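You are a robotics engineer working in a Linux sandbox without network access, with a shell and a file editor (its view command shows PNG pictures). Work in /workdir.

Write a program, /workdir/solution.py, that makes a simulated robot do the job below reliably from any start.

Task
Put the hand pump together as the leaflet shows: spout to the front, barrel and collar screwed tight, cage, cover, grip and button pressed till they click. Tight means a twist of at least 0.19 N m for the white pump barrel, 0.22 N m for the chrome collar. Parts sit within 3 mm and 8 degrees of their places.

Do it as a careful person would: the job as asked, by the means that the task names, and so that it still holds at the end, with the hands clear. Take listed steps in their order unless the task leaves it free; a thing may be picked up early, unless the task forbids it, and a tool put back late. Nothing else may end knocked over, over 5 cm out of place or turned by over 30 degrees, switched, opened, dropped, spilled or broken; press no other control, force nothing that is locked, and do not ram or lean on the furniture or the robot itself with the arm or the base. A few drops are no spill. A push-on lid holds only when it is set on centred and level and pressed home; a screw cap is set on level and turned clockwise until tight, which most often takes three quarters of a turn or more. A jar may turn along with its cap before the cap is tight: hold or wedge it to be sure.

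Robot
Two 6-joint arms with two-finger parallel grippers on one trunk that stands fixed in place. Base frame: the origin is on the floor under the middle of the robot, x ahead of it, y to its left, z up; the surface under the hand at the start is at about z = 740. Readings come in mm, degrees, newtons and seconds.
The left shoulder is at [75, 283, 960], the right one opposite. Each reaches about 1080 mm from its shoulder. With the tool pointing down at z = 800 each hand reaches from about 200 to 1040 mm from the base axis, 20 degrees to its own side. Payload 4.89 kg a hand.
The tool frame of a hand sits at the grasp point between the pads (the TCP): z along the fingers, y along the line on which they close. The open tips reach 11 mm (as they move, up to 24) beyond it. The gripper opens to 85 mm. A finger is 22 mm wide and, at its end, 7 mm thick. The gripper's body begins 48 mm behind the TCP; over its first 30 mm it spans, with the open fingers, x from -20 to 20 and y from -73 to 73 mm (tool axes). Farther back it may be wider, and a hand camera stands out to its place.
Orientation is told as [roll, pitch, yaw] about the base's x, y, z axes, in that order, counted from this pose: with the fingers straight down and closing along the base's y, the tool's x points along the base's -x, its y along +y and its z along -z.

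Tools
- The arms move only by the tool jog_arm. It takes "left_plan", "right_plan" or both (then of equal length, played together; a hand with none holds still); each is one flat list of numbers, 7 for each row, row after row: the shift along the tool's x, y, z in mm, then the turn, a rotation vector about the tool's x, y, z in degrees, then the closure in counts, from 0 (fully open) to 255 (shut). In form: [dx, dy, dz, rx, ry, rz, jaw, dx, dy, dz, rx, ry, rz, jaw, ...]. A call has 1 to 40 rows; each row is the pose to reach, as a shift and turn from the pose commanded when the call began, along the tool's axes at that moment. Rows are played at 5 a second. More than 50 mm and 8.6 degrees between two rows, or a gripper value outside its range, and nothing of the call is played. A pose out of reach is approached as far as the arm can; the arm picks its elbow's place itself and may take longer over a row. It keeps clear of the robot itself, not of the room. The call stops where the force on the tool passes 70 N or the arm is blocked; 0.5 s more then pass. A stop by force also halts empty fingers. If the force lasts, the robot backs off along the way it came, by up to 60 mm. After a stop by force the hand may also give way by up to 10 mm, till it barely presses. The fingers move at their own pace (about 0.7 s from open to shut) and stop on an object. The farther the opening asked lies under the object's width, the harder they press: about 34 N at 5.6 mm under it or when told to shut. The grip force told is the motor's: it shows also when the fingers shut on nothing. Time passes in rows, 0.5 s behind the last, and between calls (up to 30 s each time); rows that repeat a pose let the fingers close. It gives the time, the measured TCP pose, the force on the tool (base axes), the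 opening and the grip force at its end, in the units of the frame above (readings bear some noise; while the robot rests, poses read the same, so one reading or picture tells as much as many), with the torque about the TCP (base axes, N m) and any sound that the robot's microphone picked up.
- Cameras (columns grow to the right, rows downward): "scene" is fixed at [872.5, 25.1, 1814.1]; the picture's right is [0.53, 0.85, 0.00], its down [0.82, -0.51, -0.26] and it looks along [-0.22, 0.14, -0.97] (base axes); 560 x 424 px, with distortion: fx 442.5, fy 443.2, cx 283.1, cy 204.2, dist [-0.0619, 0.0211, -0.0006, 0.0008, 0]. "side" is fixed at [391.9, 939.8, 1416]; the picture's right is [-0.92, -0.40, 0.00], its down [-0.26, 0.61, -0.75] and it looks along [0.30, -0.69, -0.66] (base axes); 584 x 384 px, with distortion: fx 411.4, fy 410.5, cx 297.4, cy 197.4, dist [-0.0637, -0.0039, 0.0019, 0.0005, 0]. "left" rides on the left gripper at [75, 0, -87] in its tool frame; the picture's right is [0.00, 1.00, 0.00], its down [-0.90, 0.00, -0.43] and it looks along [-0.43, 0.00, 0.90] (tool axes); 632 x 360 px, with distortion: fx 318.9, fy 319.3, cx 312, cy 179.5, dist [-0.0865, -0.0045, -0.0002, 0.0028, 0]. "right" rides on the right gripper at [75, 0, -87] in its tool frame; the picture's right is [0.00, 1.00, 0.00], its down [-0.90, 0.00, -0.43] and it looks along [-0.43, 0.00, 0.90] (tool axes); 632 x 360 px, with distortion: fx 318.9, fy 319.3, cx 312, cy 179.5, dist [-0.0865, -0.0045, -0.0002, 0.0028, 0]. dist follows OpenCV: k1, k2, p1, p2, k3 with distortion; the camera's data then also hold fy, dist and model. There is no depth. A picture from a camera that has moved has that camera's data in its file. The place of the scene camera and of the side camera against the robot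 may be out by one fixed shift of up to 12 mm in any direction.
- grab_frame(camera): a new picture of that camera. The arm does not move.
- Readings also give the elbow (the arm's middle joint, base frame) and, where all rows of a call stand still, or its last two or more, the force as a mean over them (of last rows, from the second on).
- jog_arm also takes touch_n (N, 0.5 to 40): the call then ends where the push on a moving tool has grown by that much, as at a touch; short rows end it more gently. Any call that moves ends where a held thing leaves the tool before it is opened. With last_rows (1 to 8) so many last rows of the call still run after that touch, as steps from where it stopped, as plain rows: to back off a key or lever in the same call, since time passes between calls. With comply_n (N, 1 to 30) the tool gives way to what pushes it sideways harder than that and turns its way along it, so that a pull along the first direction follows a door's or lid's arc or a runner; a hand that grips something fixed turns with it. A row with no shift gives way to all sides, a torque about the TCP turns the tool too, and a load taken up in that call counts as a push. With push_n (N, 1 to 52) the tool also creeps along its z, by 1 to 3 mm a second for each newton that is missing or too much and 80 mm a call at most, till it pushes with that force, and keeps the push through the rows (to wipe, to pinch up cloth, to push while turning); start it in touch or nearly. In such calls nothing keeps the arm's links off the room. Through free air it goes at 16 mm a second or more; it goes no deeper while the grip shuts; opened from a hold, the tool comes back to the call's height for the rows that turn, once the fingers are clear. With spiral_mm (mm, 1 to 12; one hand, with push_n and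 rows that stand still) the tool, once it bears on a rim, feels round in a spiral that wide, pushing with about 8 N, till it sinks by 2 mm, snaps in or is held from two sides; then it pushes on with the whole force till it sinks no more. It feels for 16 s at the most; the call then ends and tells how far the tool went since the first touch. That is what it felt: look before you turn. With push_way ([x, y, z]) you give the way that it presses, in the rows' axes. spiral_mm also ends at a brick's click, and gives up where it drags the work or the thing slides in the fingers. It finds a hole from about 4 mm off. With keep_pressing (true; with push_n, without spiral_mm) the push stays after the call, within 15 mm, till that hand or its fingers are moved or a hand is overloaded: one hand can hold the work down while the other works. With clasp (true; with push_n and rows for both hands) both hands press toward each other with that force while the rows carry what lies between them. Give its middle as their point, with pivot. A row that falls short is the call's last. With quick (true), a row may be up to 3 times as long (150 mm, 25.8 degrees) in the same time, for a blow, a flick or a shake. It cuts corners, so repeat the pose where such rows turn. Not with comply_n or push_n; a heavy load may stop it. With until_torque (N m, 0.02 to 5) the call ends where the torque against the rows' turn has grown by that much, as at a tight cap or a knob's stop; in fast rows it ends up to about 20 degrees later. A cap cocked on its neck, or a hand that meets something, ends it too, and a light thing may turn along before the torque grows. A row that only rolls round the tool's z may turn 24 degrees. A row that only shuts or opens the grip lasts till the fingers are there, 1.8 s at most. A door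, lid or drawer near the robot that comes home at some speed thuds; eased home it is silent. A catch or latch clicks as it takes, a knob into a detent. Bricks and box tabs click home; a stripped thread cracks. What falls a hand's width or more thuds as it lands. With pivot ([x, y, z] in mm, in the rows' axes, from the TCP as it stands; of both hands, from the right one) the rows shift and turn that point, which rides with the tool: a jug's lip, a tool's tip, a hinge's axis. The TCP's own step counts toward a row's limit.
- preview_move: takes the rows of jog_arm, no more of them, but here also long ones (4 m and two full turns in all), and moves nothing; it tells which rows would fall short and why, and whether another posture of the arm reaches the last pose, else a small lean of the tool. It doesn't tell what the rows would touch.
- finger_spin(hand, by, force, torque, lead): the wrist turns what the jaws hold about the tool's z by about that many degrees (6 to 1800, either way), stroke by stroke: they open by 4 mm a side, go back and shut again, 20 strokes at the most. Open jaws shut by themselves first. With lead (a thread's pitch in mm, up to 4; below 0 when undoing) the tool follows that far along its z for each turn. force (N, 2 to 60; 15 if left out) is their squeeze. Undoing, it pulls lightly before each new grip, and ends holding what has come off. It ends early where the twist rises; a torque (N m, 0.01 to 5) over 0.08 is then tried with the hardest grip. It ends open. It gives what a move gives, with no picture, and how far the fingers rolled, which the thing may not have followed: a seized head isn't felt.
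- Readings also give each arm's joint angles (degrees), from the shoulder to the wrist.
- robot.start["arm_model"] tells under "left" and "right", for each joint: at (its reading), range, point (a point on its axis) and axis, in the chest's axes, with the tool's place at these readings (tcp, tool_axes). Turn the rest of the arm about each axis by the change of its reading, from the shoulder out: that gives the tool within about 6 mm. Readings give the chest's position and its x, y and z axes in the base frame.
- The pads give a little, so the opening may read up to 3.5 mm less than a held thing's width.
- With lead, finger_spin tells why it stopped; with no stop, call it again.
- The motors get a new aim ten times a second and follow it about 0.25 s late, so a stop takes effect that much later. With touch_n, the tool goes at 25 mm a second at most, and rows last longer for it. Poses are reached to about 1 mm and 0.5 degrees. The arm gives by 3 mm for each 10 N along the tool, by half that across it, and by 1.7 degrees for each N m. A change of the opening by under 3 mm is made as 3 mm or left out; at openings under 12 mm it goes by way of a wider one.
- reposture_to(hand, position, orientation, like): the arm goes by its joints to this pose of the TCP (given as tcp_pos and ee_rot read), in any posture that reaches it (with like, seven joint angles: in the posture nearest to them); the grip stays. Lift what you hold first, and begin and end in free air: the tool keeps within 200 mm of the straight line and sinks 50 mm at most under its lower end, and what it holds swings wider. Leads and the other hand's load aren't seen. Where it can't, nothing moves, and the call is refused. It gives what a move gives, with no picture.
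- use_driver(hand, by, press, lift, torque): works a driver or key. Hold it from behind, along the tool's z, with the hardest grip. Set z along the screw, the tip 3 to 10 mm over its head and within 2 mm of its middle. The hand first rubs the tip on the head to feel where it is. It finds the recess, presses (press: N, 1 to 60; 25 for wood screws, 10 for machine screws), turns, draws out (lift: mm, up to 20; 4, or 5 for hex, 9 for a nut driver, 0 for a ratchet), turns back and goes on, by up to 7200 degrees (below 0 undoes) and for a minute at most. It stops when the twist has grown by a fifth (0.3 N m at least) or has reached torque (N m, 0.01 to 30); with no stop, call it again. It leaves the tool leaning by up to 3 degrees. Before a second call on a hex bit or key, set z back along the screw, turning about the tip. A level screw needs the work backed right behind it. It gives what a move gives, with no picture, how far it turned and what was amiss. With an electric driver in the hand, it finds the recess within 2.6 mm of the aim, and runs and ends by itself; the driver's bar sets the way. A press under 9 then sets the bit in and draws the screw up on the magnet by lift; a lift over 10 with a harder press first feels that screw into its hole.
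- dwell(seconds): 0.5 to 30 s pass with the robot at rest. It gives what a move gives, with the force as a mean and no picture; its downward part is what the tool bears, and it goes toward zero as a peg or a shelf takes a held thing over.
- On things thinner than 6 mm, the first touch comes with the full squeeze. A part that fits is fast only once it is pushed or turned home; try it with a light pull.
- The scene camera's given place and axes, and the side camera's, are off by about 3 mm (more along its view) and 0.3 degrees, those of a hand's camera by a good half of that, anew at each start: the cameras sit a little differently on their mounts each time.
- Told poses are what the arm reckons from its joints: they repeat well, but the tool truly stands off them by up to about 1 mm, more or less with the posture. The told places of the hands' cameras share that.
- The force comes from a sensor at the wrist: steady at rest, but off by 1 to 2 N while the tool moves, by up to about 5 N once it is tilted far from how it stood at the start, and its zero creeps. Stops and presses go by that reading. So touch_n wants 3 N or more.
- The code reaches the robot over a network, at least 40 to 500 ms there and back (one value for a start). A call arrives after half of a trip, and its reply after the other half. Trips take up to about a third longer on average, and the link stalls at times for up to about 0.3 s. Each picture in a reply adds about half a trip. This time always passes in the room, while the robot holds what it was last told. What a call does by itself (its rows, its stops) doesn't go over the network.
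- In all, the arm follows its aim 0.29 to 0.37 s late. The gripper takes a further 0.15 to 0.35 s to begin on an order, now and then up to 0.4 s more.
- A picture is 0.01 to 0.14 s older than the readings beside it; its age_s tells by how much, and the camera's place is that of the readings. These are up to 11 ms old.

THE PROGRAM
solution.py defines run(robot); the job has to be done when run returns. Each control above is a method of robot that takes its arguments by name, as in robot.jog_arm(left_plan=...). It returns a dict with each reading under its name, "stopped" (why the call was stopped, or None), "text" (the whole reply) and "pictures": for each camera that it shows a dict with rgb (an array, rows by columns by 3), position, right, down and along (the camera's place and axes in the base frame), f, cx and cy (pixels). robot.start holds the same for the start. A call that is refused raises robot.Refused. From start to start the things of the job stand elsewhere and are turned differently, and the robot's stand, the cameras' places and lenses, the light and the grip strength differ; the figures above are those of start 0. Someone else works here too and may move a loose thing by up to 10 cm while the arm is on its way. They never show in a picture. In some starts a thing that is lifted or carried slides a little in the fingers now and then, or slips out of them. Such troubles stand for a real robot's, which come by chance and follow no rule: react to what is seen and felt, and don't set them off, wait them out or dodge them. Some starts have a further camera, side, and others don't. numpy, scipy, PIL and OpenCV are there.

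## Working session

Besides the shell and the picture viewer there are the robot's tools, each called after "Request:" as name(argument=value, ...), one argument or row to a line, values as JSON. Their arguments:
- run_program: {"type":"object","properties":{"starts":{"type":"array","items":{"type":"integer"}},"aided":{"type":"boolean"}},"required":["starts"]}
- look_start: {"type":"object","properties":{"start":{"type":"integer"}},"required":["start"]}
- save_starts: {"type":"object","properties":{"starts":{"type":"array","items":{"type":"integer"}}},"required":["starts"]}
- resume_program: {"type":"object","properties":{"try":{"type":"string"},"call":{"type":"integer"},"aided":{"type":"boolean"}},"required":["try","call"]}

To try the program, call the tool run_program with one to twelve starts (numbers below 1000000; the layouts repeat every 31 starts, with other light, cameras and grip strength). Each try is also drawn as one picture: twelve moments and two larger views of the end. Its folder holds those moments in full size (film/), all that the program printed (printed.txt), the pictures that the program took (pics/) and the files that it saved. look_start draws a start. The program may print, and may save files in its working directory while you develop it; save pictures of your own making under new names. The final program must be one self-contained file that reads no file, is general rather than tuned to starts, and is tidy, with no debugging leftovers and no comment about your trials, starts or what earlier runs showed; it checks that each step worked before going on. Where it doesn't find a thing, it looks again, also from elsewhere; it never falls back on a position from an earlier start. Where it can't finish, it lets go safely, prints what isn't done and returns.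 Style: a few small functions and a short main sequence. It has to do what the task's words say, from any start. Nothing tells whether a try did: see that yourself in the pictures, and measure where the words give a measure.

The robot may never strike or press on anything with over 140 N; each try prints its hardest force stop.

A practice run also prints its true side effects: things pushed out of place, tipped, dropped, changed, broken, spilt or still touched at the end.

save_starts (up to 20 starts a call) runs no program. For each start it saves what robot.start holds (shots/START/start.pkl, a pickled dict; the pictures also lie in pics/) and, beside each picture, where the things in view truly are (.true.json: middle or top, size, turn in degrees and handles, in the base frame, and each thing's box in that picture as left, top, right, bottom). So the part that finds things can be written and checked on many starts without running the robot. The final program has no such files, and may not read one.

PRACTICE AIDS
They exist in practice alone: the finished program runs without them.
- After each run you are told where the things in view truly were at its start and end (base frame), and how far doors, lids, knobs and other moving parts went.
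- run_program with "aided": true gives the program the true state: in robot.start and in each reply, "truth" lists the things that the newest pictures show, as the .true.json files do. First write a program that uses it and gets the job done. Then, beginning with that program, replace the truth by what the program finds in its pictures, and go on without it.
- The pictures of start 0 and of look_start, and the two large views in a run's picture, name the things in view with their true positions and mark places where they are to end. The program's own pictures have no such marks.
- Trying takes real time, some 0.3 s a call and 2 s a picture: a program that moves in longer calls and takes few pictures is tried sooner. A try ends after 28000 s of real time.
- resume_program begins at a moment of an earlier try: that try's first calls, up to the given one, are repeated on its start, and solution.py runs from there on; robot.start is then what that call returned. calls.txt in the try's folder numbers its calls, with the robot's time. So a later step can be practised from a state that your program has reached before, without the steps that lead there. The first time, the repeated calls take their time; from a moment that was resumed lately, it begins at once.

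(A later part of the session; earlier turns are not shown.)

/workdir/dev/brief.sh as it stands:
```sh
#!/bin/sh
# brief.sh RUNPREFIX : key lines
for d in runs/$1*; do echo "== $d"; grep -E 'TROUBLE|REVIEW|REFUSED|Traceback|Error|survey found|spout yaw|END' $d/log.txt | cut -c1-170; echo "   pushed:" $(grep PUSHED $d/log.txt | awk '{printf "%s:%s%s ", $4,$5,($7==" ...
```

Request:
run_program(
  starts=[18,20,21,22,23,24,25,26],
  aided=true,
)

```text
start 18: the program ran to its end; ended at 1408 s after 529 calls; force stops 0; side effects: none; picture: runs/033_start18/film.png
truly, at the start (base frame, mm): blue valve ball middle [905.0, 32.0, 748.0], turned -8.0 degrees; black gasket middle [918.0, -25.0, 749.0], turned -95.0 degrees; chrome spout middle [715.0, 452.0, 758.0], turned 150.0 degrees; green outlet valve middle [626.0, -137.0, 749.0], turned 159.0 degrees; orange plunger middle [848.0, -253.0, 797.0], turned -7.0 degrees; grey guide bush middle [1003.0, -120.0, 748.0], turned -15.0 degrees; red rod seal middle [663.0, 160.0, 742.0], turned -73.0 degrees; yellow ball cage middle [689.0, -155.0, 759.0], turned -90.0 degrees; white pump barrel middle [780.0, 189.0, 785.0], turned -77.0 degrees; chrome valve cover middle [753.0, -185.0, 759.0], turned 52.0 degrees; chrome collar middle [815.0, -95.0, 765.0], turned -87.0 degrees; black ribbed grip middle [659.0, 252.0, 750.0], turned -127.0 degrees; grey grip button middle [829.0, -160.0, 763.0], turned -90.0 degrees; hand pump leaflet middle [942.0, 288.0, 873.0], turned -88.0 degrees; white hose elbow middle [739.0, 599.0, 769.0], turned -90.0 degrees; small draining board middle [794.0, -155.0, 750.0], turned -90.0 degrees
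truly, at the end (base frame, mm): blue valve ball middle [794.0, 80.0, 809.0], turned -43.0 degrees; black gasket middle [793.0, 81.0, 837.0], turned -162.0 degrees; chrome spout middle [760.0, 79.0, 857.0], turned -89.0 degrees; green outlet valve middle [738.0, 79.0, 876.0], turned -147.0 degrees; orange plunger middle [795.0, 80.0, 871.0], turned 20.0 degrees; grey guide bush middle [794.0, 80.0, 881.0], turned 17.0 degrees; red rod seal middle [794.0, 80.0, 892.0], turned -61.0 degrees; yellow ball cage middle [794.0, 80.0, 811.0], turned -57.0 degrees; white pump barrel middle [794.0, 80.0, 835.0], turned -75.0 degrees; chrome valve cover middle [738.0, 79.0, 879.0], turned 122.0 degrees; chrome collar middle [794.0, 80.0, 884.0], turned -75.0 degrees; black ribbed grip middle [795.0, 80.0, 918.0], turned -123.0 degrees; grey grip button middle [795.0, 80.0, 929.0], turned -93.0 degrees; red outlet valve middle [679.0, 645.0, 758.0], turned -90.0 degrees; white hose elbow middle [739.0, 599.0, 769.0], turned -90.0 degrees; blue inlet valve middle [679.0, 700.0, 758.0], turned -90.0 degrees
The pump is put together.

start 20: the program ran to its end; ended at 1271 s after 493 calls; force stops 0; side effects: none; picture: runs/033_start20/film.png
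truly, at the start (base frame, mm): blue valve ball middle [565.0, 11.0, 748.0], turned -116.0 degrees; black gasket middle [840.0, 252.0, 742.0], turned 166.0 degrees; chrome spout middle [667.0, 640.0, 758.0], turned -102.0 degrees; green outlet valve middle [578.0, 73.0, 749.0], turned -64.0 degrees; orange plunger middle [657.0, -105.0, 789.0], turned 170.0 degrees; grey guide bush middle [901.0, 49.0, 753.0], turned -19.0 degrees; red rod seal middle [665.0, 214.0, 742.0], turned 25.0 degrees; yellow ball cage middle [639.0, 45.0, 759.0], turned -90.0 degrees; white pump barrel middle [677.0, 429.0, 785.0], turned -81.0 degrees; chrome valve cover middle [730.0, -101.0, 752.0], turned 1.0 degrees; chrome collar middle [774.0, 120.0, 765.0], turned -90.0 degrees; black ribbed grip middle [633.0, 520.0, 750.0], turned 76.0 degrees; grey grip button middle [779.0, 40.0, 763.0], turned -90.0 degrees; hand pump leaflet middle [887.0, 521.0, 873.0], turned -88.0 degrees; small draining board middle [744.0, 45.0, 750.0], turned -90.0 degrees
truly, at the end (base frame, mm): blue valve ball middle [744.0, 280.0, 809.0], turned -85.0 degrees; black gasket middle [745.0, 280.0, 837.0], turned -133.0 degrees; chrome spout middle [710.0, 280.0, 857.0], turned -89.0 degrees; green outlet valve middle [688.0, 280.0, 876.0], turned -32.0 degrees; orange plunger middle [745.0, 280.0, 871.0], turned -162.0 degrees; grey guide bush middle [744.0, 280.0, 881.0], turned -29.0 degrees; red rod seal middle [744.0, 279.0, 892.0], turned 35.0 degrees; yellow ball cage middle [745.0, 280.0, 811.0], turned -45.0 degrees; white pump barrel middle [744.0, 280.0, 835.0], turned -93.0 degrees; chrome valve cover middle [688.0, 280.0, 879.0], turned 122.0 degrees; chrome collar middle [744.0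, 280.0, 884.0], turned -101.0 degrees; black ribbed grip middle [745.0, 280.0, 918.0], turned 57.0 degrees; grey grip button middle [745.0, 280.0, 929.0], turned -70.0 degrees; white hose elbow middle [689.0, 799.0, 769.0], turned -90.0 degrees; hand pump leaflet middle [887.0, 521.0, 873.0], turned -88.0 degrees; red outlet valve middle [629.0, 845.0, 758.0], turned -90.0 degrees
the fingers did not get the cage
The pump is put together.

start 21: the program ran to its end; ended at 1159 s after 467 calls; force stops 0; side effects: none; picture: runs/033_start21/film.png
truly, at the start (base frame, mm): blue valve ball middle [639.0, 135.0, 748.0], turned 47.0 degrees; black gasket middle [892.0, 157.0, 742.0], turned 115.0 degrees; chrome spout middle [675.0, 559.0, 758.0], turned 76.0 degrees; green outlet valve middle [573.0, 187.0, 749.0], turned -83.0 degrees; orange plunger middle [946.0, 85.0, 789.0], turned 163.0 degrees; grey guide bush middle [683.0, 228.0, 748.0], turned -58.0 degrees; red rod seal middle [827.0, 184.0, 742.0], turned 76.0 degrees; yellow ball cage middle [652.0, 2.0, 759.0], turned -122.0 degrees; white pump barrel middle [718.0, 425.0, 767.0], turned -141.0 degrees; chrome valve cover middle [720.0, -52.0, 759.0], turned 7.0 degrees; chrome collar middle [773.0, 94.0, 765.0], turned 149.0 degrees; black ribbed grip middle [593.0, 443.0, 750.0], turned -94.0 degrees; grey grip button middle [784.0, 25.0, 755.0], turned -127.0 degrees; hand pump leaflet middle [892.0, 479.0, 873.0], turned -90.0 degrees; small draining board middle [744.0, -5.0, 750.0], turned -90.0 degrees; white hose elbow middle [689.0, 749.0, 769.0], turned -90.0 degrees
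truly, at the end (base frame, mm): blue valve ball middle [744.0, 230.0, 809.0], turned 137.0 degrees; black gasket middle [743.0, 230.0, 837.0], turned 106.0 degrees; chrome spout middle [709.0, 229.0, 857.0], turned -89.0 degrees; green outlet valve middle [687.0, 228.0, 876.0], turned -58.0 degrees; orange plunger middle [745.0, 230.0, 871.0], turned 163.0 degrees; grey guide bush middle [744.0, 229.0, 881.0], turned -61.0 degrees; red rod seal middle [744.0, 230.0, 892.0], turned 42.0 degrees; yellow ball cage middle [744.0, 230.0, 811.0], turned -92.0 degrees; white pump barrel middle [744.0, 230.0, 835.0], turned 46.0 degrees; chrome valve cover middle [688.0, 228.0, 879.0], turned 33.0 degrees; chrome collar middle [744.0, 230.0, 884.0], turned 148.0 degrees; black ribbed grip middle [745.0, 230.0, 918.0], turned -118.0 degrees; grey grip button middle [745.0, 230.0, 929.0], turned -108.0 degrees; white hose elbow middle [689.0, 749.0, 769.0], turned -90.0 degrees; red outlet valve middle [629.0, 795.0, 758.0], turned -90.0 degrees; green pressure sensor middle [754.0, 760.0, 762.0], turned -90.0 degrees
The pump is put together.

start 22: the program ran to its end; ended at 1414 s after 565 calls; force stops 0; side effects: none; picture: runs/033_start22/film.png
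truly, at the start (base frame, mm): blue valve ball middle [932.0, -104.0, 756.0], turned 147.0 degrees; black gasket middle [652.0, 70.0, 742.0], turned -112.0 degrees; chrome spout middle [680.0, 402.0, 758.0], turned -102.0 degrees; green outlet valve middle [730.0, 22.0, 749.0], turned 141.0 degrees; orange plunger middle [991.0, 97.0, 789.0], turned 96.0 degrees; grey guide bush middle [848.0, -302.0, 748.0], turned -179.0 degrees; red rod seal middle [877.0, 58.0, 742.0], turned -100.0 degrees; yellow ball cage middle [673.0, -140.0, 759.0], turned -8.0 degrees; white pump barrel middle [673.0, 169.0, 785.0], turned -122.0 degrees; chrome valve cover middle [743.0, -232.0, 759.0], turned 165.0 degrees; chrome collar middle [824.0, -80.0, 765.0], turned -90.0 degrees; black ribbed grip middle [671.0, 310.0, 750.0], turned -71.0 degrees; grey grip button middle [829.0, -160.0, 763.0], turned -90.0 degrees
truly, at the end (base frame, mm): blue valve ball middle [794.0, 80.0, 809.0], turned 157.0 degrees; black gasket middle [794.0, 81.0, 837.0], turned -103.0 degrees; chrome spout middle [759.0, 79.0, 857.0], turned -90.0 degrees; green outlet valve middle [737.0, 79.0, 876.0], turned 147.0 degrees; grey guide bush middle [794.0, 80.0, 881.0], turned -53.0 degrees; red rod seal middle [794.0, 80.0, 892.0], turned -106.0 degrees; yellow ball cage middle [794.0, 80.0, 811.0], turned 20.0 degrees; white pump barrel middle [794.0, 80.0, 835.0], turned -113.0 degrees; chrome valve cover middle [738.0, 79.0, 879.0], turned -166.0 degrees; chrome collar middle [794.0, 80.0, 884.0], turned -90.0 degrees; black ribbed grip middle [794.0, 79.0, 918.0], turned -79.0 degrees; grey grip button middle [794.0, 79.0, 929.0], turned -82.0 degrees; red outlet valve middle [679.0,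 645.0, 758.0], turned -90.0 degrees; white hose elbow middle [739.0, 599.0, 769.0], turned -90.0 degrees; blue inlet valve middle [679.0, 700.0, 758.0], turned -90.0 degrees; brass thumb nut middle [739.0, 675.0, 755.0], turned -90.0 degrees
The pump is put together.

start 23: the program ran to its end; ended at 629 s after 247 calls; force stops 0; side effects: none; picture: runs/033_start23/film.png
truly, at the start (base frame, mm): blue valve ball middle [604.0, 410.0, 748.0], turned 90.0 degrees; black gasket middle [935.0, -2.0, 742.0], turned 82.0 degrees; chrome spout middle [689.0, 607.0, 758.0], turned -94.0 degrees; green outlet valve middle [781.0, -44.0, 757.0], turned -126.0 degrees; orange plunger middle [856.0, 268.0, 789.0], turned 107.0 degrees; grey guide bush middle [942.0, 175.0, 748.0], turned -77.0 degrees; red rod seal middle [631.0, -84.0, 750.0], turned -95.0 degrees; yellow ball cage middle [613.0, 38.0, 759.0], turned -90.0 degrees; white pump barrel middle [717.0, 468.0, 785.0], turned -87.0 degrees; chrome valve cover middle [696.0, -65.0, 759.0], turned -133.0 degrees; chrome collar middle [748.0, 113.0, 765.0], turned -90.0 degrees; black ribbed grip middle [605.0, 489.0, 750.0], turned -75.0 degrees; grey grip button middle [731.0, 26.0, 761.0], turned 38.0 degrees; hand pump leaflet middle [889.0, 527.0, 873.0], turned -92.0 degrees; small draining board middle [718.0, 38.0, 750.0], turned -90.0 degrees
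truly, at the end (base frame, mm): blue valve ball middle [744.0, 280.0, 809.0], turned 71.0 degrees; black gasket middle [807.0, -239.0, 742.0], turned -3.0 degrees; chrome spout middle [689.0, 607.0, 758.0], turned -94.0 degrees; green outlet valve middle [781.0, -44.0, 757.0], turned -126.0 degrees; orange plunger middle [856.0, 268.0, 789.0], turned 107.0 degrees; grey guide bush middle [942.0, 175.0, 748.0], turned -77.0 degrees; red rod seal middle [631.0, -85.0, 750.0], turned -94.0 degrees; yellow ball cage middle [744.0, 280.0, 811.0], turned -72.0 degrees; white pump barrel middle [744.0, 280.0, 835.0], turned -99.0 degrees; chrome valve cover middle [696.0, -65.0, 759.0], turned -133.0 degrees; chrome collar middle [748.0, 113.0, 765.0], turned -90.0 degrees; black ribbed grip middle [605.0, 489.0, 750.0], turned -75.0 degrees; grey grip button middle [731.0, 26.0, 761.0], turned 38.0 degrees; white hose elbow middle [689.0, 799.0, 769.0], turned -90.0 degrees; hand pump leaflet middle [889.0, 527.0, 873.0], turned -92.0 degrees; red outlet valve middle [629.0, 845.0, 758.0], turned -90.0 degrees
the gasket is not on its seat
there is no way to take the gasket
there is no way to take the gasket
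there is no way to take the gasket
there is no way to take the gasket
there is no way to take the gasket
Stopped: there is no way to take the gasket. Not done: gasket, spout, plunger, bush, seal, collar, valve, cover, grip, button

start 24: the program ran to its end; ended at 1834 s after 706 calls; force stops 0; side effects: hp button on the floor; picture: runs/033_start24/film.png
truly, at the start (base frame, mm): blue valve ball middle [910.0, -158.0, 756.0], turned -153.0 degrees; black gasket middle [886.0, 124.0, 742.0], turned -103.0 degrees; chrome spout middle [700.0, 573.0, 758.0], turned 25.0 degrees; green outlet valve middle [975.0, -14.0, 749.0], turned 80.0 degrees; orange plunger middle [999.0, -163.0, 789.0], turned 64.0 degrees; grey guide bush middle [700.0, 112.0, 748.0], turned -175.0 degrees; red rod seal middle [777.0, 256.0, 742.0], turned -75.0 degrees; yellow ball cage middle [661.0, -61.0, 759.0], turned -92.0 degrees; white pump barrel middle [686.0, 224.0, 785.0], turned -121.0 degrees; chrome valve cover middle [728.0, -121.0, 759.0], turned -30.0 degrees; chrome collar middle [799.0, 9.0, 765.0], turned -92.0 degrees; black ribbed grip middle [718.0, 452.0, 750.0], turned -122.0 degrees; grey grip button middle [788.0, -87.0, 761.0], turned 92.0 degrees; hand pump leaflet middle [938.0, 428.0, 873.0], turned -87.0 degrees; small draining board middle [766.0, -65.0, 750.0], turned -92.0 degrees
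truly, at the end (base frame, mm): black gasket middle [794.0, 181.0, 837.0], turned -49.0 degrees; chrome spout middle [760.0, 180.0, 857.0], turned -91.0 degrees; orange plunger middle [794.0, 180.0, 871.0], turned 100.0 degrees; grey guide bush middle [794.0, 180.0, 881.0], turned -173.0 degrees; red rod seal middle [794.0, 180.0, 892.0], turned -89.0 degrees; yellow ball cage middle [794.0, 180.0, 811.0], turned -56.0 degrees; white pump barrel middle [794.0, 180.0, 835.0], turned -115.0 degrees; chrome valve cover middle [739.0, 181.0, 879.0], turned -4.0 degrees; chrome collar middle [794.0, 180.0, 884.0], turned -88.0 degrees; black ribbed grip middle [794.0, 180.0, 918.0], turned -132.0 degrees; red outlet valve middle [679.0, 745.0, 758.0], turned -90.0 degrees; white hose elbow middle [739.0, 699.0, 769.0], turned -90.0 degrees; blue inlet valve middle [679.0, 800.0, 758.0], turned -90.0 degrees; brass thumb nut middle [739.0, 775.0, 755.0], turned -90.0 degrees; green pressure sensor middle [804.0, 710.0, 762.0], turned -90.0 degrees
the fingers did not get the seal
the plunger slipped out of the fingers
the cover slipped out of the fingers
the button slipped out of the fingers
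Stopped: the button is nowhere to be seen. Not done: button

start 25: the program ran to its end; ended at 1494 s after 597 calls; force stops 0; side effects: none; picture: runs/033_start25/film.png
truly, at the start (base frame, mm): blue valve ball middle [837.0, -255.0, 756.0], turned 44.0 degrees; black gasket middle [879.0, -143.0, 750.0], turned -8.0 degrees; chrome spout middle [695.0, 364.0, 758.0], turned -63.0 degrees; green outlet valve middle [756.0, -257.0, 757.0], turned -69.0 degrees; orange plunger middle [931.0, 37.0, 789.0], turned -161.0 degrees; grey guide bush middle [937.0, -256.0, 748.0], turned -138.0 degrees; red rod seal middle [850.0, -174.0, 750.0], turned 127.0 degrees; yellow ball cage middle [634.0, -154.0, 759.0], turned -89.0 degrees; white pump barrel middle [721.0, 203.0, 767.0], turned -41.0 degrees; chrome valve cover middle [705.0, -233.0, 759.0], turned -89.0 degrees; chrome collar middle [767.0, -76.0, 765.0], turned -89.0 degrees; black ribbed grip middle [602.0, 180.0, 750.0], turned -31.0 degrees; grey grip button middle [774.0, -156.0, 763.0], turned -89.0 degrees; small draining board middle [739.0, -152.0, 750.0], turned -89.0 degrees; hand pump leaflet middle [890.0, 325.0, 873.0], turned -89.0 degrees
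truly, at the end (base frame, mm): blue valve ball middle [744.0, 80.0, 809.0], turned 5.0 degrees; black gasket middle [745.0, 81.0, 837.0], turned 7.0 degrees; chrome spout middle [710.0, 80.0, 857.0], turned -89.0 degrees; green outlet valve middle [689.0, 79.0, 876.0], turned -41.0 degrees; orange plunger middle [745.0, 80.0, 871.0], turned -161.0 degrees; grey guide bush middle [744.0, 80.0, 881.0], turned -77.0 degrees; red rod seal middle [744.0, 80.0, 892.0], turned 159.0 degrees; yellow ball cage middle [744.0, 80.0, 811.0], turned -52.0 degrees; white pump barrel middle [744.0, 80.0, 835.0], turned 123.0 degrees; chrome valve cover middle [688.0, 79.0, 879.0], turned -62.0 degrees; chrome collar middle [744.0, 80.0, 884.0], turned -87.0 degrees; black ribbed grip middle [745.0, 80.0, 918.0], turned -15.0 degrees; grey grip button middle [745.0, 80.0, 929.0], turned -74.0 degrees; red outlet valve middle [629.0, 645.0, 758.0], turned -90.0 degrees; white hose elbow middle [689.0, 599.0, 769.0], turned -90.0 degrees; blue inlet valve middle [629.0, 700.0, 758.0], turned -90.0 degrees
The pump is put together.

start 26: the program ran to its end; ended at 1352 s after 485 calls; force stops 0; side effects: none; picture: runs/033_start26/film.png
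truly, at the start (base frame, mm): blue valve ball middle [678.0, 291.0, 748.0], turned 70.0 degrees; black gasket middle [962.0, 99.0, 747.0], turned -26.0 degrees; chrome spout middle [764.0, 549.0, 758.0], turned -93.0 degrees; green outlet valve middle [752.0, 156.0, 757.0], turned 123.0 degrees; orange plunger middle [715.0, 235.0, 789.0], turned 85.0 degrees; grey guide bush middle [753.0, -107.0, 748.0], turned 176.0 degrees; red rod seal middle [839.0, 184.0, 742.0], turned 15.0 degrees; yellow ball cage middle [689.0, 45.0, 759.0], turned -90.0 degrees; white pump barrel middle [774.0, 434.0, 767.0], turned -134.0 degrees; chrome valve cover middle [759.0, -35.0, 759.0], turned -90.0 degrees; chrome collar middle [824.0, 120.0, 765.0], turned -90.0 degrees; black ribbed grip middle [673.0, 412.0, 750.0], turned 148.0 degrees; grey grip button middle [812.0, 21.0, 760.0], turned -113.0 degrees; small draining board middle [794.0, 45.0, 750.0], turned -90.0 degrees
truly, at the end (base frame, mm): blue valve ball middle [794.0, 280.0, 809.0], turned 73.0 degrees; black gasket middle [795.0, 280.0, 837.0], turned -48.0 degrees; chrome spout middle [760.0, 279.0, 857.0], turned -88.0 degrees; green outlet valve middle [739.0, 278.0, 876.0], turned 133.0 degrees; orange plunger middle [794.0, 280.0, 871.0], turned 84.0 degrees; grey guide bush middle [794.0, 280.0, 881.0], turned -165.0 degrees; red rod seal middle [794.0, 280.0, 892.0], turned -63.0 degrees; yellow ball cage middle [794.0, 280.0, 811.0], turned -75.0 degrees; white pump barrel middle [794.0, 280.0, 835.0], turned 43.0 degrees; chrome valve cover middle [738.0, 278.0, 879.0], turned -67.0 degrees; chrome collar middle [794.0, 280.0, 884.0], turned -102.0 degrees; black ribbed grip middle [794.0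, 280.0, 918.0], turned 136.0 degrees; grey grip button middle [794.0, 280.0, 929.0], turned -15.0 degrees; white hose elbow middle [739.0, 799.0, 769.0], turned -90.0 degrees
The pump is put together.
```

```bash
cd /workdir; sh dev/brief.sh 033; sed -n '/==== INSTALL gasket/,$p' runs/033_start23/log.txt | cut -c1-190 | head -75
```

```text
== runs/033_start18
[22 30s] survey found 13
[358 1011s] spout yaw -2.1 seat [739.1  80.3 839.1] -90.0
[370 1037s] spout yaw -0.9 seat [738.9  78.8 838.7] -89.0
[381 1080s] spout yaw -0.8 seat [739.   78.8 838.9] -89.0
[529 1408s] END cpu 123
   pushed: ball:-0.0 cage:0.3c barrel:1.3 gasket:-0.2 spout:-0.1 plunger:-0.1 bush:-0.2 seal:-0.2 collar:0.6 valve:-0.1 cover:-0.0c grip:-0.1c button:0.1c
== runs/033_start20
[22 28s] survey found 13
[103 237s] !! TROUBLE the fingers did not get the cage ['pick']
[346 924s] spout yaw -4.2 seat [688.6 282.3 838.9] -93.0
[359 955s] spout yaw -0.2 seat [688.2 280.1 838.7] -88.0
[370 999s] spout yaw -0.0 seat [688.2 280.1 838.8] -89.0
[493 1271s] END cpu 110
   pushed: ball:-0.9 cage:-0.7c barrel:0.1 gasket:-0.6 spout:-0.8 plunger:-1.0 bush:-0.6 seal:-0.8 collar:-0.2 valve:-0.8 cover:-0.8c grip:-0.6c button:-0.9c
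== runs/033_start21
[22 26s] survey found 13
[334 872s] spout yaw -2.5 seat [689.2 230.  838.9] -91.0
[347 902s] spout yaw -0.5 seat [688.7 227.9 839. ] -89.0
[358 946s] spout yaw -0.8 seat [688.9 228.1 839.2] -89.0
[467 1159s] END cpu 101
   pushed: ball:0.3 cage:0.7c barrel:1.0 gasket:0.4 spout:0.4 plunger:0.4 bush:0.5 seal:0.4 collar:1.0 valve:-0.0 cover:0.2c grip:0.2c button:0.2c
== runs/033_start22
[22 28s] survey found 13
[399 1048s] spout yaw -1.0 seat [738.7  78.9 838.8] -89.0
[410 1091s] spout yaw -0.9 seat [738.8  78.5 838.9] -90.0
[565 1414s] END cpu 125
   pushed: ball:-0.2 cage:0.2c barrel:0.7 gasket:0.0 spout:0.1 plunger:-0.2 bush:-0.1 seal:0.1 collar:0.6 valve:-0.3 cover:-0.1c grip:-0.7c button:-0.2c
== runs/033_start23
[22 30s] survey found 13
[163 448s] !! TROUBLE the gasket is not on its seat ['install']
[179 478s] !! TROUBLE there is no way to take the gasket ['move']
[195 515s] !! TROUBLE there is no way to take the gasket ['move']
[211 550s] !! TROUBLE there is no way to take the gasket ['move']
[227 584s] !! TROUBLE there is no way to take the gasket ['move']
[243 618s] !! TROUBLE there is no way to take the gasket ['move']
[247 628s] END cpu 62
   pushed: ball:0.1 cage:0.3c barrel:0.7 gasket:43.4 gasket:42.8 gasket:42.9 gasket:42.7 gasket:42.9 gasket:41.7
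== runs/033_start24
[22 33s] survey found 13
[80 206s] !! TROUBLE the fingers did not get the seal ['pick']
[297 816s] !! TROUBLE the plunger slipped out of the fingers ['pick', 'slide', 'play']
[396 1124s] spout yaw -2.6 seat [739.2 180.4 838.8] -91.0
[408 1151s] spout yaw -0.6 seat [739.7 178.6 838.8] -89.0
[419 1197s] spout yaw -3.1 seat [739.3 180.8 839.1] -91.0
[477 1347s] !! TROUBLE the cover slipped out of the fingers ['seat', 'travel', 'play']
[556 1537s] !! TROUBLE the button slipped out of the fingers ['set_down', 'travel', 'play']
[591 1604s] survey found 13
[626 1674s] survey found 13
[660 1748s] survey found 12
[682 1787s] survey found 12
[704 1826s] survey found 12
[704 1826s] !! TROUBLE the button is nowhere to be seen ['locate']
[706 1834s] END cpu 162
   pushed: ball:0.1 cage:0.3c barrel:0.7 gasket:0.0 spout:-0.1 plunger:0.1 bush:0.1 seal:0.2 collar:0.6 valve:-0.1 cover:-0.2c grip:-0.4c
== runs/033_start25
[22 28s] survey found 13
[411 1080s] spout yaw -2.9 seat [688.9  80.4 838.6] -91.0
[423 1105s] spout yaw -0.5 seat [689.   79.2 838.6] -89.0
[434 1147s] spout yaw -0.6 seat [688.9  79.2 838.6] -89.0
[597 1494s] END cpu 149
   pushed: ball:-0.5 cage:-0.2c barrel:0.4 gasket:-0.3 spout:-0.5 plunger:-0.5 bush:-0.3 seal:-0.5 collar:0.3 valve:-0.6 cover:-0.6c grip:-1.0c button:-0.6c
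== runs/033_start26
[22 33s] survey found 13
[335 982s] spout yaw -1.8 seat [739.2 279.6 839.2] -90.0
[348 1016s] spout yaw 0.5 seat [738.8 278.  839.1] -88.0
[359 1063s] spout yaw 0.3 seat [739.  278.2 839.2] -88.0
[485 1352s] END cpu 109
   pushed: ball:0.5 cage:1.0c barrel:1.3 gasket:0.5 spout:0.5 plunger:0.4 bush:0.5 seal:0.6 collar:1.3 valve:0.6 cover:0.4c grip:0.6c button:0.7c
[128 372s] ==== INSTALL gasket last jog_arm
[129 375s]      . jog l 12  [921.4   3.7 809.1] [  4.1 -11.2 -45.4] F [ 0.3  0.4 -0.5] w 84.8 0.1 
[131 380s]      . jog l 20  [915.    7.1 839.3] [-10.8   5.1  89.5] F [-0.4  1.1 -0.2] w 84.8 0.0 
[133 386s]      . jog l 21  [915.4   7.  839.3] [  9.1  -8.3 -73.9] F [-0.2  0.9 -0.2] w 84.8 0.1 
[134 388s]      . jog l 8  [915.3   6.8 839.1] [  11.9    1.1 -119.9] F [-0.4  1.  -0.6] w 84.8 0.0 
[135 388s]   examine 0.69 gasket at [935.1  -2.  742. ] tilt 0.0 err [ 0.1  0.  -0. ] true tilt 0
[135 388s]   examine 0.69 gasket at [935.1  -2.  742. ] tilt 0.0 err [ 0.1  0.  -0. ] true tilt 0
[135 388s] located gasket at [935.1  -2.  742. ] tilt 0.0 err [ 0.1  0.  -0. ] true tilt 0
[135 388s] pick left gasket lean 20 tool tilt 20 [ 4.4 24.  27. ]
[136 395s]      . jog l 15  [926.   27.2 813.6] [  0.  -20.  -21.2] F [-0.3  1.  -1.1] w 17.6 0.1 
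[138 396s]      . jog l 2  [934.   24.2 790.4] [  0.  -20.  -21.2] F [ 0.   1.3 -0.4] w 17.6 0.1 
[139 399s]      . jog l 6 {'touch_n': 4} [942.1  21.1 766.8] [  0.  -20.  -21.2] F [-0.4  1.2  0.5] w 17.6 0.0 stopped in row 6 (left hand): the force on the tool changed by as much as was a
[140 401s]      . jog l 1  [942.   21.1 766.8] [  0.  -20.  -21.2] F [ 0.   1.  -0.7] w 6.4 42.5 
[141 402s]      . jog l 4  [941.8  21.3 801.3] [  0.  -20.  -21.2] F [ 0.1  1.4 -0.8] w 6.4 42.8 
[141 402s] seat gasket
[142 409s]      . jog l 29  [742.3 301.4 935.6] [  6.4 -19.7  -2. ] F [ 0.1  0.8 -0.4] w 6.4 43.0 
[143 409s]   hold gasket at [741.8 280.6 908.2] tilt 7.4 err [-2.2  0.6  2.2] true tilt 10 changed [ 2.3  0.8 -0.6 -1.3  0.2  0.5]
[144 411s]      . jog l 3  [744.  301.2 918.6] [  4.9 -20.   -2. ] F [ 0.2  0.9 -0.3] w 6.4 42.4 
[145 413s]      . jog l 6 {'touch_n': 5} [744.4 301.4 907.5] [  4.6 -20.   -1.9] F [-0.2  0.9 -1.2] w 6.4 42.5 stopped in row 6 (left hand): the force on the tool changed by as much as was a
[145 413s] seated gasket [-0.3  0.  43.8]
[146 415s]      . jog l 1  [744.5 301.3 907.7] [  5.1 -20.   -2.1] F [-0.2  1.2 -0.4] w 14.8 0.2 
[147 416s]      . jog l 3  [730.4 298.7 945.4] [  5.1 -20.1  -2.1] F [-0.3  1.2 -0.5] w 14.8 0.1 
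[148 418s]      . jog l 5  [744.2 280.2 910.7] [-0.1  0.   0. ] F [-0.4  1.2 -0.4] w 85.2 0.1 
[149 420s]      . jog l 6 {'touch_n': 5} [744.6 280.1 884.8] [-0.1 -0.1  0. ] F [-0.2  0.8  0.2] w 85.2 0.0 
[150 422s]      . jog l 1  [744.5 280.1 884.9] [-0.1 -0.1  0. ] F [-0.2  0.7  0.5] w 55.2 0.1 
[151 423s]      . jog l 1  [744.5 280.1 884.9] [-0.1 -0.1  0. ] F [0.  0.8 0.2] w 85.2 0.0 
[152 427s]      . jog l 14  [744.2 279.9 911. ] [-0.1 -0.1 90.1] F [-0.3  1.1 -1.2] w 85.2 0.1 
[153 429s]      . jog l 6 {'touch_n': 5} [744.5 279.9 884.7] [-0.1 -0.1 90.1] F [-0.1  0.6 -0.4] w 85.2 0.2 
[154 431s]      . jog l 1  [744.5 279.9 884.9] [-0.1 -0.1 90.1] F [ 0.3  0.3 -0.5] w 55.2 0.1 
[155 432s]      . jog l 1  [744.5 279.9 884.9] [-0.1 -0.1 90.1] F [ 0.3  0.5 -0.5] w 85.2 0.0 
[156 437s]      . jog l 18  [744.3 279.7 920.9] [-0.1 -0.2  0.1] F [-0.7  0.7 -0.4] w 44.5 0.1 
[157 438s]      . jog l 2  [744.  279.7 909.1] [-0.1  0.   0.1] F [-0.5  1.1 -0.5] w 44.5 0.1 
[158 440s]      . jog l 17 {'touch_n': 7} [744.1 281.  905.6] [0.  0.  0.1] F [-0.4  1.6  0.5] w 44.5 0.3 stopped in row 5 (left hand): the force on the tool changed by as much as was asked;
[159 441s]      . jog l 16 {'touch_n': 7} [744.  280.9 905.5] [0.  0.  0.1] F [-0.8  1.9  0.9] w 44.5 1.5 stopped in row 3 (left hand): the force on the tool changed by as much as was asked;
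[160 444s]      . jog l 8 {'push_n': 15} [744.1 280.9 902.9] [0.3 0.  0.2] F [-2.2  3.1 11.9] w 44.9 2.2 
[161 445s]      . jog l 2  [744.1 279.5 904.8] [-0.5  0.2 -0.2] F [-0.4  0.9  0.1] w 43.6 0.0 
[162 447s]      . jog l 16 {'touch_n': 7} [744.2 279.6 904.3] [-0.3  0.2 -0.3] F [0.5 0.5 1.7] w 43.6 0.0 stopped in row 4 (left hand): the force on the tool changed by as much as was asked;
[163 448s]      . jog l 2  [743.8 279.7 921.2] [-0.5  0.2 -0.2] F [-0.3  0.6 -0.1] w 43.6 0.1 
[163 448s] PUSHED gasket 43.4 clicked False
[163 448s] !! TROUBLE the gasket is not on its seat ['install']
[163 448s] recover left
[163 448s] recover right
[163 448s] ==== INSTALL gasket last jog_arm
[164 450s]      . jog l 3  [743.9 279.8 910.3] [-0.3  0.2 -0.2] F [-0.1  0.9 -0.4] w 84.8 0.1 
[165 452s]      . jog l 6 {'touch_n': 5} [743.9 279.6 884.9] [-0.3  0.2 -0.2] F [-0.2  0.5  0.2] w 84.8 0.0 
[166 453s]      . jog l 1  [744.1 279.8 885. ] [-0.2  0.1 -0.2] F [-0.4  0.6 -0.5] w 54.9 0.1 
[167 455s]      . jog l 1  [744.1 279.7 885. ] [-0.2  0.1 -0.2] F [-0.7  0.5 -0.4] w 84.8 0.1 
[168 458s]      . jog l 14  [743.5 279.6 910.3] [-0.2  0.1 90.2] F [-0.2  0.9 -0.3] w 84.8 0.1 
[169 461s]      . jog l 6 {'touch_n': 5} [743.9 280.4 884.4] [-0.2  0.1 90.1] F [-0.3  0.8  0.2] w 84.8 0.1 
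[170 462s]      . jog l 1  [743.9 280.4 884.5] [-0.2  0.1 90.1] F [-0.2  0.8  0. ] w 54.9 0.2 
[171 464s]      . jog l 1  [743.9 280.3 884.5] [-0.2  0.1 90.1] F [-0.3  0.9 -0.1] w 84.8 0.1 
[172 468s]      . jog l 18  [744.3 279.8 920.8] [-0.1 -0.1  0.2] F [-0.7  1.2 -0.1] w 43.9 0.1 
[173 469s]      . jog l 2  [744.2 279.8 908.7] [-0.1  0.1 -0.3] F [-0.8  0.6  0.1] w 43.9 0.1 
[174 471s]      . jog l 17 {'touch_n': 7} [744.2 279.7 904.1] [ 0.   0.1 -0.3] F [0.2 0.5 0.7] w 43.9 0.4 stopped in row 5 (left hand): the force on the tool changed by as much as was asked;
[175 472s]      . jog l 15 {'touch_n': 7} [744.2 279.7 904.1] [ 0.   0.1 -0.3] F [0.3 0.5 0.4] w 43.9 0.3 stopped in row 3 (left hand): the force on the tool changed by as much as was asked;
[176 475s]      . jog l 8 {'push_n': 15} [744.  280.1 902.9] [ 0.3  0.1 -0.2] F [-2.6  1.  15.5] w 45.2 4.1 
[177 476s]      . jog l 2  [744.  279.8 903.3] [ 0.3  0.1 -0.2] F [-0.7  0.1  6.2] w 44.5 1.7 
[178 477s]      . jog l 15 {'touch_n': 7} [744.2 279.6 903.7] [ 0.2  0.1 -0.2] F [0.2 0.2 1.6] w 43.9 0.1 stopped in row 3 (left hand): the force on the tool changed by as much as was asked;
[179 478s]      . jog l 2  [744.3 279.7 919.9] [ 0.1  0.1 -0.2] F [-0.1  0.9 -0.5] w 43.9 0.1 
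[179 478s] PUSHED gasket 42.8 clicked False
[179 478s] !! TROUBLE there is no way to take the gasket ['move']
[179 478s] recover left
[179 478s] recover right
[179 478s] ==== INSTALL gasket last jog_arm
[180 484s]      . jog l 3  [744.2 279.6 910.3] [0.1 0.1 0.2] F [-0.2  0.9 -0.2] w 85.2 0.1 
[181 486s]      . jog l 6 {'touch_n': 5} [744.5 280.2 884.3] [0.1 0.1 0.2] F [-0.4  1.3 -0.2] w 85.2 0.1 
[182 488s]      . jog l 1  [744.4 280.2 884.3] [0.1 0.1 0.2] F [-0.4  1.2  0. ] w 55.2 0.1 
[183 489s]      . jog l 1  [744.4 280.2 884.3] [0.1 0.1 0.2] F [-0.5  0.9 -0.3] w 85.2 0.1 
[184 493s]      . jog l 14  [744.3 280.2 910.7] [ 0.1  0.1 89.8] F [-0.2  0.9 -0.7] w 85.2 0.0 
[185 495s]      . jog l 6 {'touch_n': 5} [744.3 280.1 884.3] [ 0.1  0.1 89.8] F [-0.3  0.8  0.2] w 85.2 0.0 
[186 497s]      . jog l 1  [744.3 280.  884.3] [ 0.1  0.1 89.8] F [-0.2  0.5  0.1] w 55.2 0.0 
[187 499s]      . jog l 1  [744.3 280.1 884.3] [ 0.1  0.1 89.8] F [-0.1  1.   0.3] w 85.2 0.0 
[188 503s]      . jog l 18  [744.1 280.1 920.9] [ 0.  -0.2  0. ] F [-0.3  1.1 -0.7] w 44.5 0.1 
[189 504s]      . jog l 2  [744.  280.1 909. ] [ 0.  -0.2  0. ] F [-0.1  1.3 -0.3] w 44.5 0.0 
[190 506s]      . jog l 17 {'touch_n': 7} [744.4 279.9 903.7] [ 0.  -0.2  0. ] F [0.2 0.7 0.7] w 44.5 0.3 stopped in row 5 (left hand): the force on the tool changed by as much as was asked;
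```

```bash
cd /workdir; grep -n -B9 -A3 'slipped' runs/033_start24/log.txt | cut -c1-230 | grep -v examine; sed -n '/button slipped/,$p' runs/033_start24/log.txt | grep -v jog | cut -c1-160; grep -B12 'not get the cage' runs/033_start20/log.txt | cut -c1-170
```

```text
311-[291 801s] located plunger at [665.3 -38.3 797. ] tilt 0.0 err [ 0.3 -0.3 -0. ] true tilt 0
312-[291 801s] pick left plunger lean 0 tool tilt 0 [ 0.   0.  96.3]
313-[292 809s]      . jog l 26  [665. -38. 894.] [  0.1   0.1 -31.1] F [-0.4 -0.6  1. ] w 23.1 0.1 
314-[294 810s]      . jog l 2  [664.9 -38.  868.8] [  0.1   0.1 -31.1] F [-0.2  0.6  0.7] w 23.1 0.2 
315-[295 813s]      . jog l 6 {'touch_n': 4} [664.7 -38.2 844.4] [  0.1   0.  -31.1] F [-0.4  0.2  1.1] w 23.1 0.1 
316-[296 814s]      . jog l 1  [664.6 -38.2 844.4] [  0.1   0.  -31.1] F [-0.3  0.3  1.5] w 11.9 25.2 
317-[297 816s]      . jog l 4  [665.5 -38.4 878.9] [  0.1   0.  -31.1] F [-0.4 -0.2  0.5] w 3.5 0.0 stopped in row 4 (left hand): the held thing left the tool; the commanded pose is now the measured one
318:[297 816s] !! TROUBLE the plunger slipped out of the fingers ['pick', 'slide', 'play']
319-[297 816s] recover left
320-[297 816s] recover right
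321-[297 816s] ==== INSTALL plunger last jog_arm
--
511-[470 1328s] located cover at [ 728.7 -120.8  759.5] tilt 0.0 err [0.7 0.2 0.5] true tilt 0
512-[470 1328s] pick left cover lean 0 tool tilt 0 [ 0.   0.  32.9]
513-[471 1337s]      . jog l 19  [ 728.6 -120.9  830.7] [ -0.1   0.  -23.9] F [0.3 0.  0.8] w 35.3 0.0 
514-[473 1339s]      . jog l 2  [ 728.7 -120.9  805.4] [ -0.1   0.  -24. ] F [0.  0.  0.9] w 35.3 0.1 
515-[474 1341s]      . jog l 6 {'touch_n': 4} [ 728.9 -120.8  781.1] [ -0.1   0.  -24. ] F [-0.1  0.2  0.7] w 35.3 0.1 
516-[475 1343s]      . jog l 1  [ 729.  -120.8  781. ] [ -0.1   0.  -24. ] F [-0.2  0.1  1. ] w 24.1 27.3 
517-[476 1344s]      . jog l 4  [ 728.6 -120.8  815.9] [ -0.1   0.  -24. ] F [-0.5 -0.8  0.2] w 24.1 27.3 
518-[476 1344s] seat cover
519-[477 1347s]      . jog l 27  [732.9   4.6 818.2] [  0.   -0.1 -14.7] F [-0.4 -0.5  0. ] w 15.7 0.1 stopped in row 9 (left hand): the held thing left the tool; the commanded pose is now the measured one
520:[477 1347s] !! TROUBLE the cover slipped out of the fingers ['seat', 'travel', 'play']
521-[477 1347s] recover left
522-[477 1347s] recover right
523-[477 1347s] ==== INSTALL cover last jog_arm
--
598-[548 1513s] pick left button lean 15 tool tilt 14 [ 1.8  1.8 25.9]
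599-[549 1524s]      . jog l 22  [ 781.8 -105.2  825.6] [ 12.    4.5 -59.3] F [-0.6  0.4  1.2] w 42.7 0.1 
600-[550 1526s]      . jog l 4  [ 780.3 -106.8  825.5] [ 11.6   7.7 -73.9] F [-0.1  0.2  0.7] w 42.7 0.1 
601-[552 1527s]      . jog l 2  [ 784.5 -102.4  801.5] [ 11.6   7.7 -73.4] F [ 0.1 -0.3  0.7] w 42.7 0.0 
602-[553 1530s]      . jog l 6 {'touch_n': 4} [787.8 -97.3 776.9] [ 11.5   7.8 -72.9] F [0.1 0.4 1.2] w 42.7 0.0 
603-[554 1531s]      . jog l 1  [787.8 -97.5 777. ] [ 11.6   7.8 -72.9] F [0.4 0.4 1.4] w 32.5 27.3 
604-[555 1533s]      . jog l 4  [787.8 -97.6 812.2] [ 11.5   7.8 -72.9] F [-0.7  0.3  0.1] w 32.5 27.5 
605-[555 1533s] set_down left [738. 330. 740.] tilt 0
606-[556 1537s]      . jog l 40  [706.6   3.8 908.6] [ 12.1   4.3 -66.1] F [-0.4 -0.4  0.9] w 24.1 0.1 stopped in row 12 (left hand): the held thing left the tool; the commanded pose is now the measured one heard: thud
607:[556 1537s] !! TROUBLE the button slipped out of the fingers ['set_down', 'travel', 'play']
608-[556 1537s] recover left
609-[556 1537s] recover right
610-[556 1537s] ==== INSTALL button last jog_arm
[556 1537s] !! TROUBLE the button slipped out of the fingers ['set_down', 'travel', 'play']
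[556 1537s] recover left
[556 1537s] recover right
[563 1554s]   examine -0.67 button at [706.2  12.8 746.8] tilt 0.0 err [   86.2 -1612.2   730.8] true tilt 90
[591 1604s] survey found 13
[598 1625s]   examine -0.43 button at [594.3 617.5 759. ] tilt 71.5 err [  -25.7 -1007.5   743. ] true tilt 90
[626 1674s] survey found 13
[632 1693s]   examine 0.12 button at [776.2 126.5 755.7] tilt 90.0 err [  156.2 -1498.5   739.7] true tilt 90
[632 1693s]   examine 0.16 button at [775.6 126.8 755.7] tilt 90.0 err [  155.6 -1498.2   739.7] true tilt 90
[660 1748s] survey found 12
[682 1787s] survey found 12
[704 1826s] survey found 12
[704 1826s] !! TROUBLE the button is nowhere to be seen ['locate']
[706 1834s] END cpu 162
[92 213s]      . jog l 13  [638.5  45.1 828.1] [  0.3   0.1 -14.6] F [-0.3 -0.2  0.3] w 84.8 0.0 
[94 217s]      . jog l 18  [638.6  44.8 827.5] [  -0.1   -0.1 -134.9] F [ 0.2 -0.1 -0.2] w 84.8 0.2 
[96 222s]      . jog l 21  [638.8  45.5 828.4] [ 0.1  0.  27.6] F [0.  0.  0.5] w 84.8 0.0 
[97 226s]      . jog l 12  [638.8  45.4 828.6] [  0.1  -0.2 104.8] F [-0.5 -0.1 -0.1] w 84.8 0.0 
[98 226s]   examine 0.92 cage at [638.4  45.9 758.6] tilt 0.0 err [-0.6  0.9 -0.4] true tilt 0
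[98 226s]   examine 0.92 cage at [638.4  45.9 758.6] tilt 0.0 err [-0.6  0.9 -0.4] true tilt 0
[98 226s] located cage at [638.4  45.9 758.6] tilt 0.0 err [-0.6  0.9 -0.4] true tilt 0
[98 226s] pick left cage lean 0 tool tilt 0 [ 0.   0.  29.8]
[99 232s]      . jog l 18  [638.3  45.7 827.9] [ -0.1   0.1 -18.1] F [-0.4 -0.2  0.1] w 37.2 0.0 
[101 234s]      . jog l 2  [638.2  45.5 802.5] [ -0.1   0.1 -18. ] F [-0.3 -0.3  0.2] w 37.2 0.1 
[102 236s]      . jog l 6 {'touch_n': 4} [638.4  46.3 777.6] [ -0.1   0.1 -18. ] F [ 0.2 -0.1  0.2] w 37.2 0.1 
[103 237s]      . jog l 1  [638.3  46.3 777.5] [ -0.1   0.1 -18. ] F [-0.3 -0.2  0.6] w 18.0 0.0 
[103 237s] !! TROUBLE the fingers did not get the cage ['pick']
```

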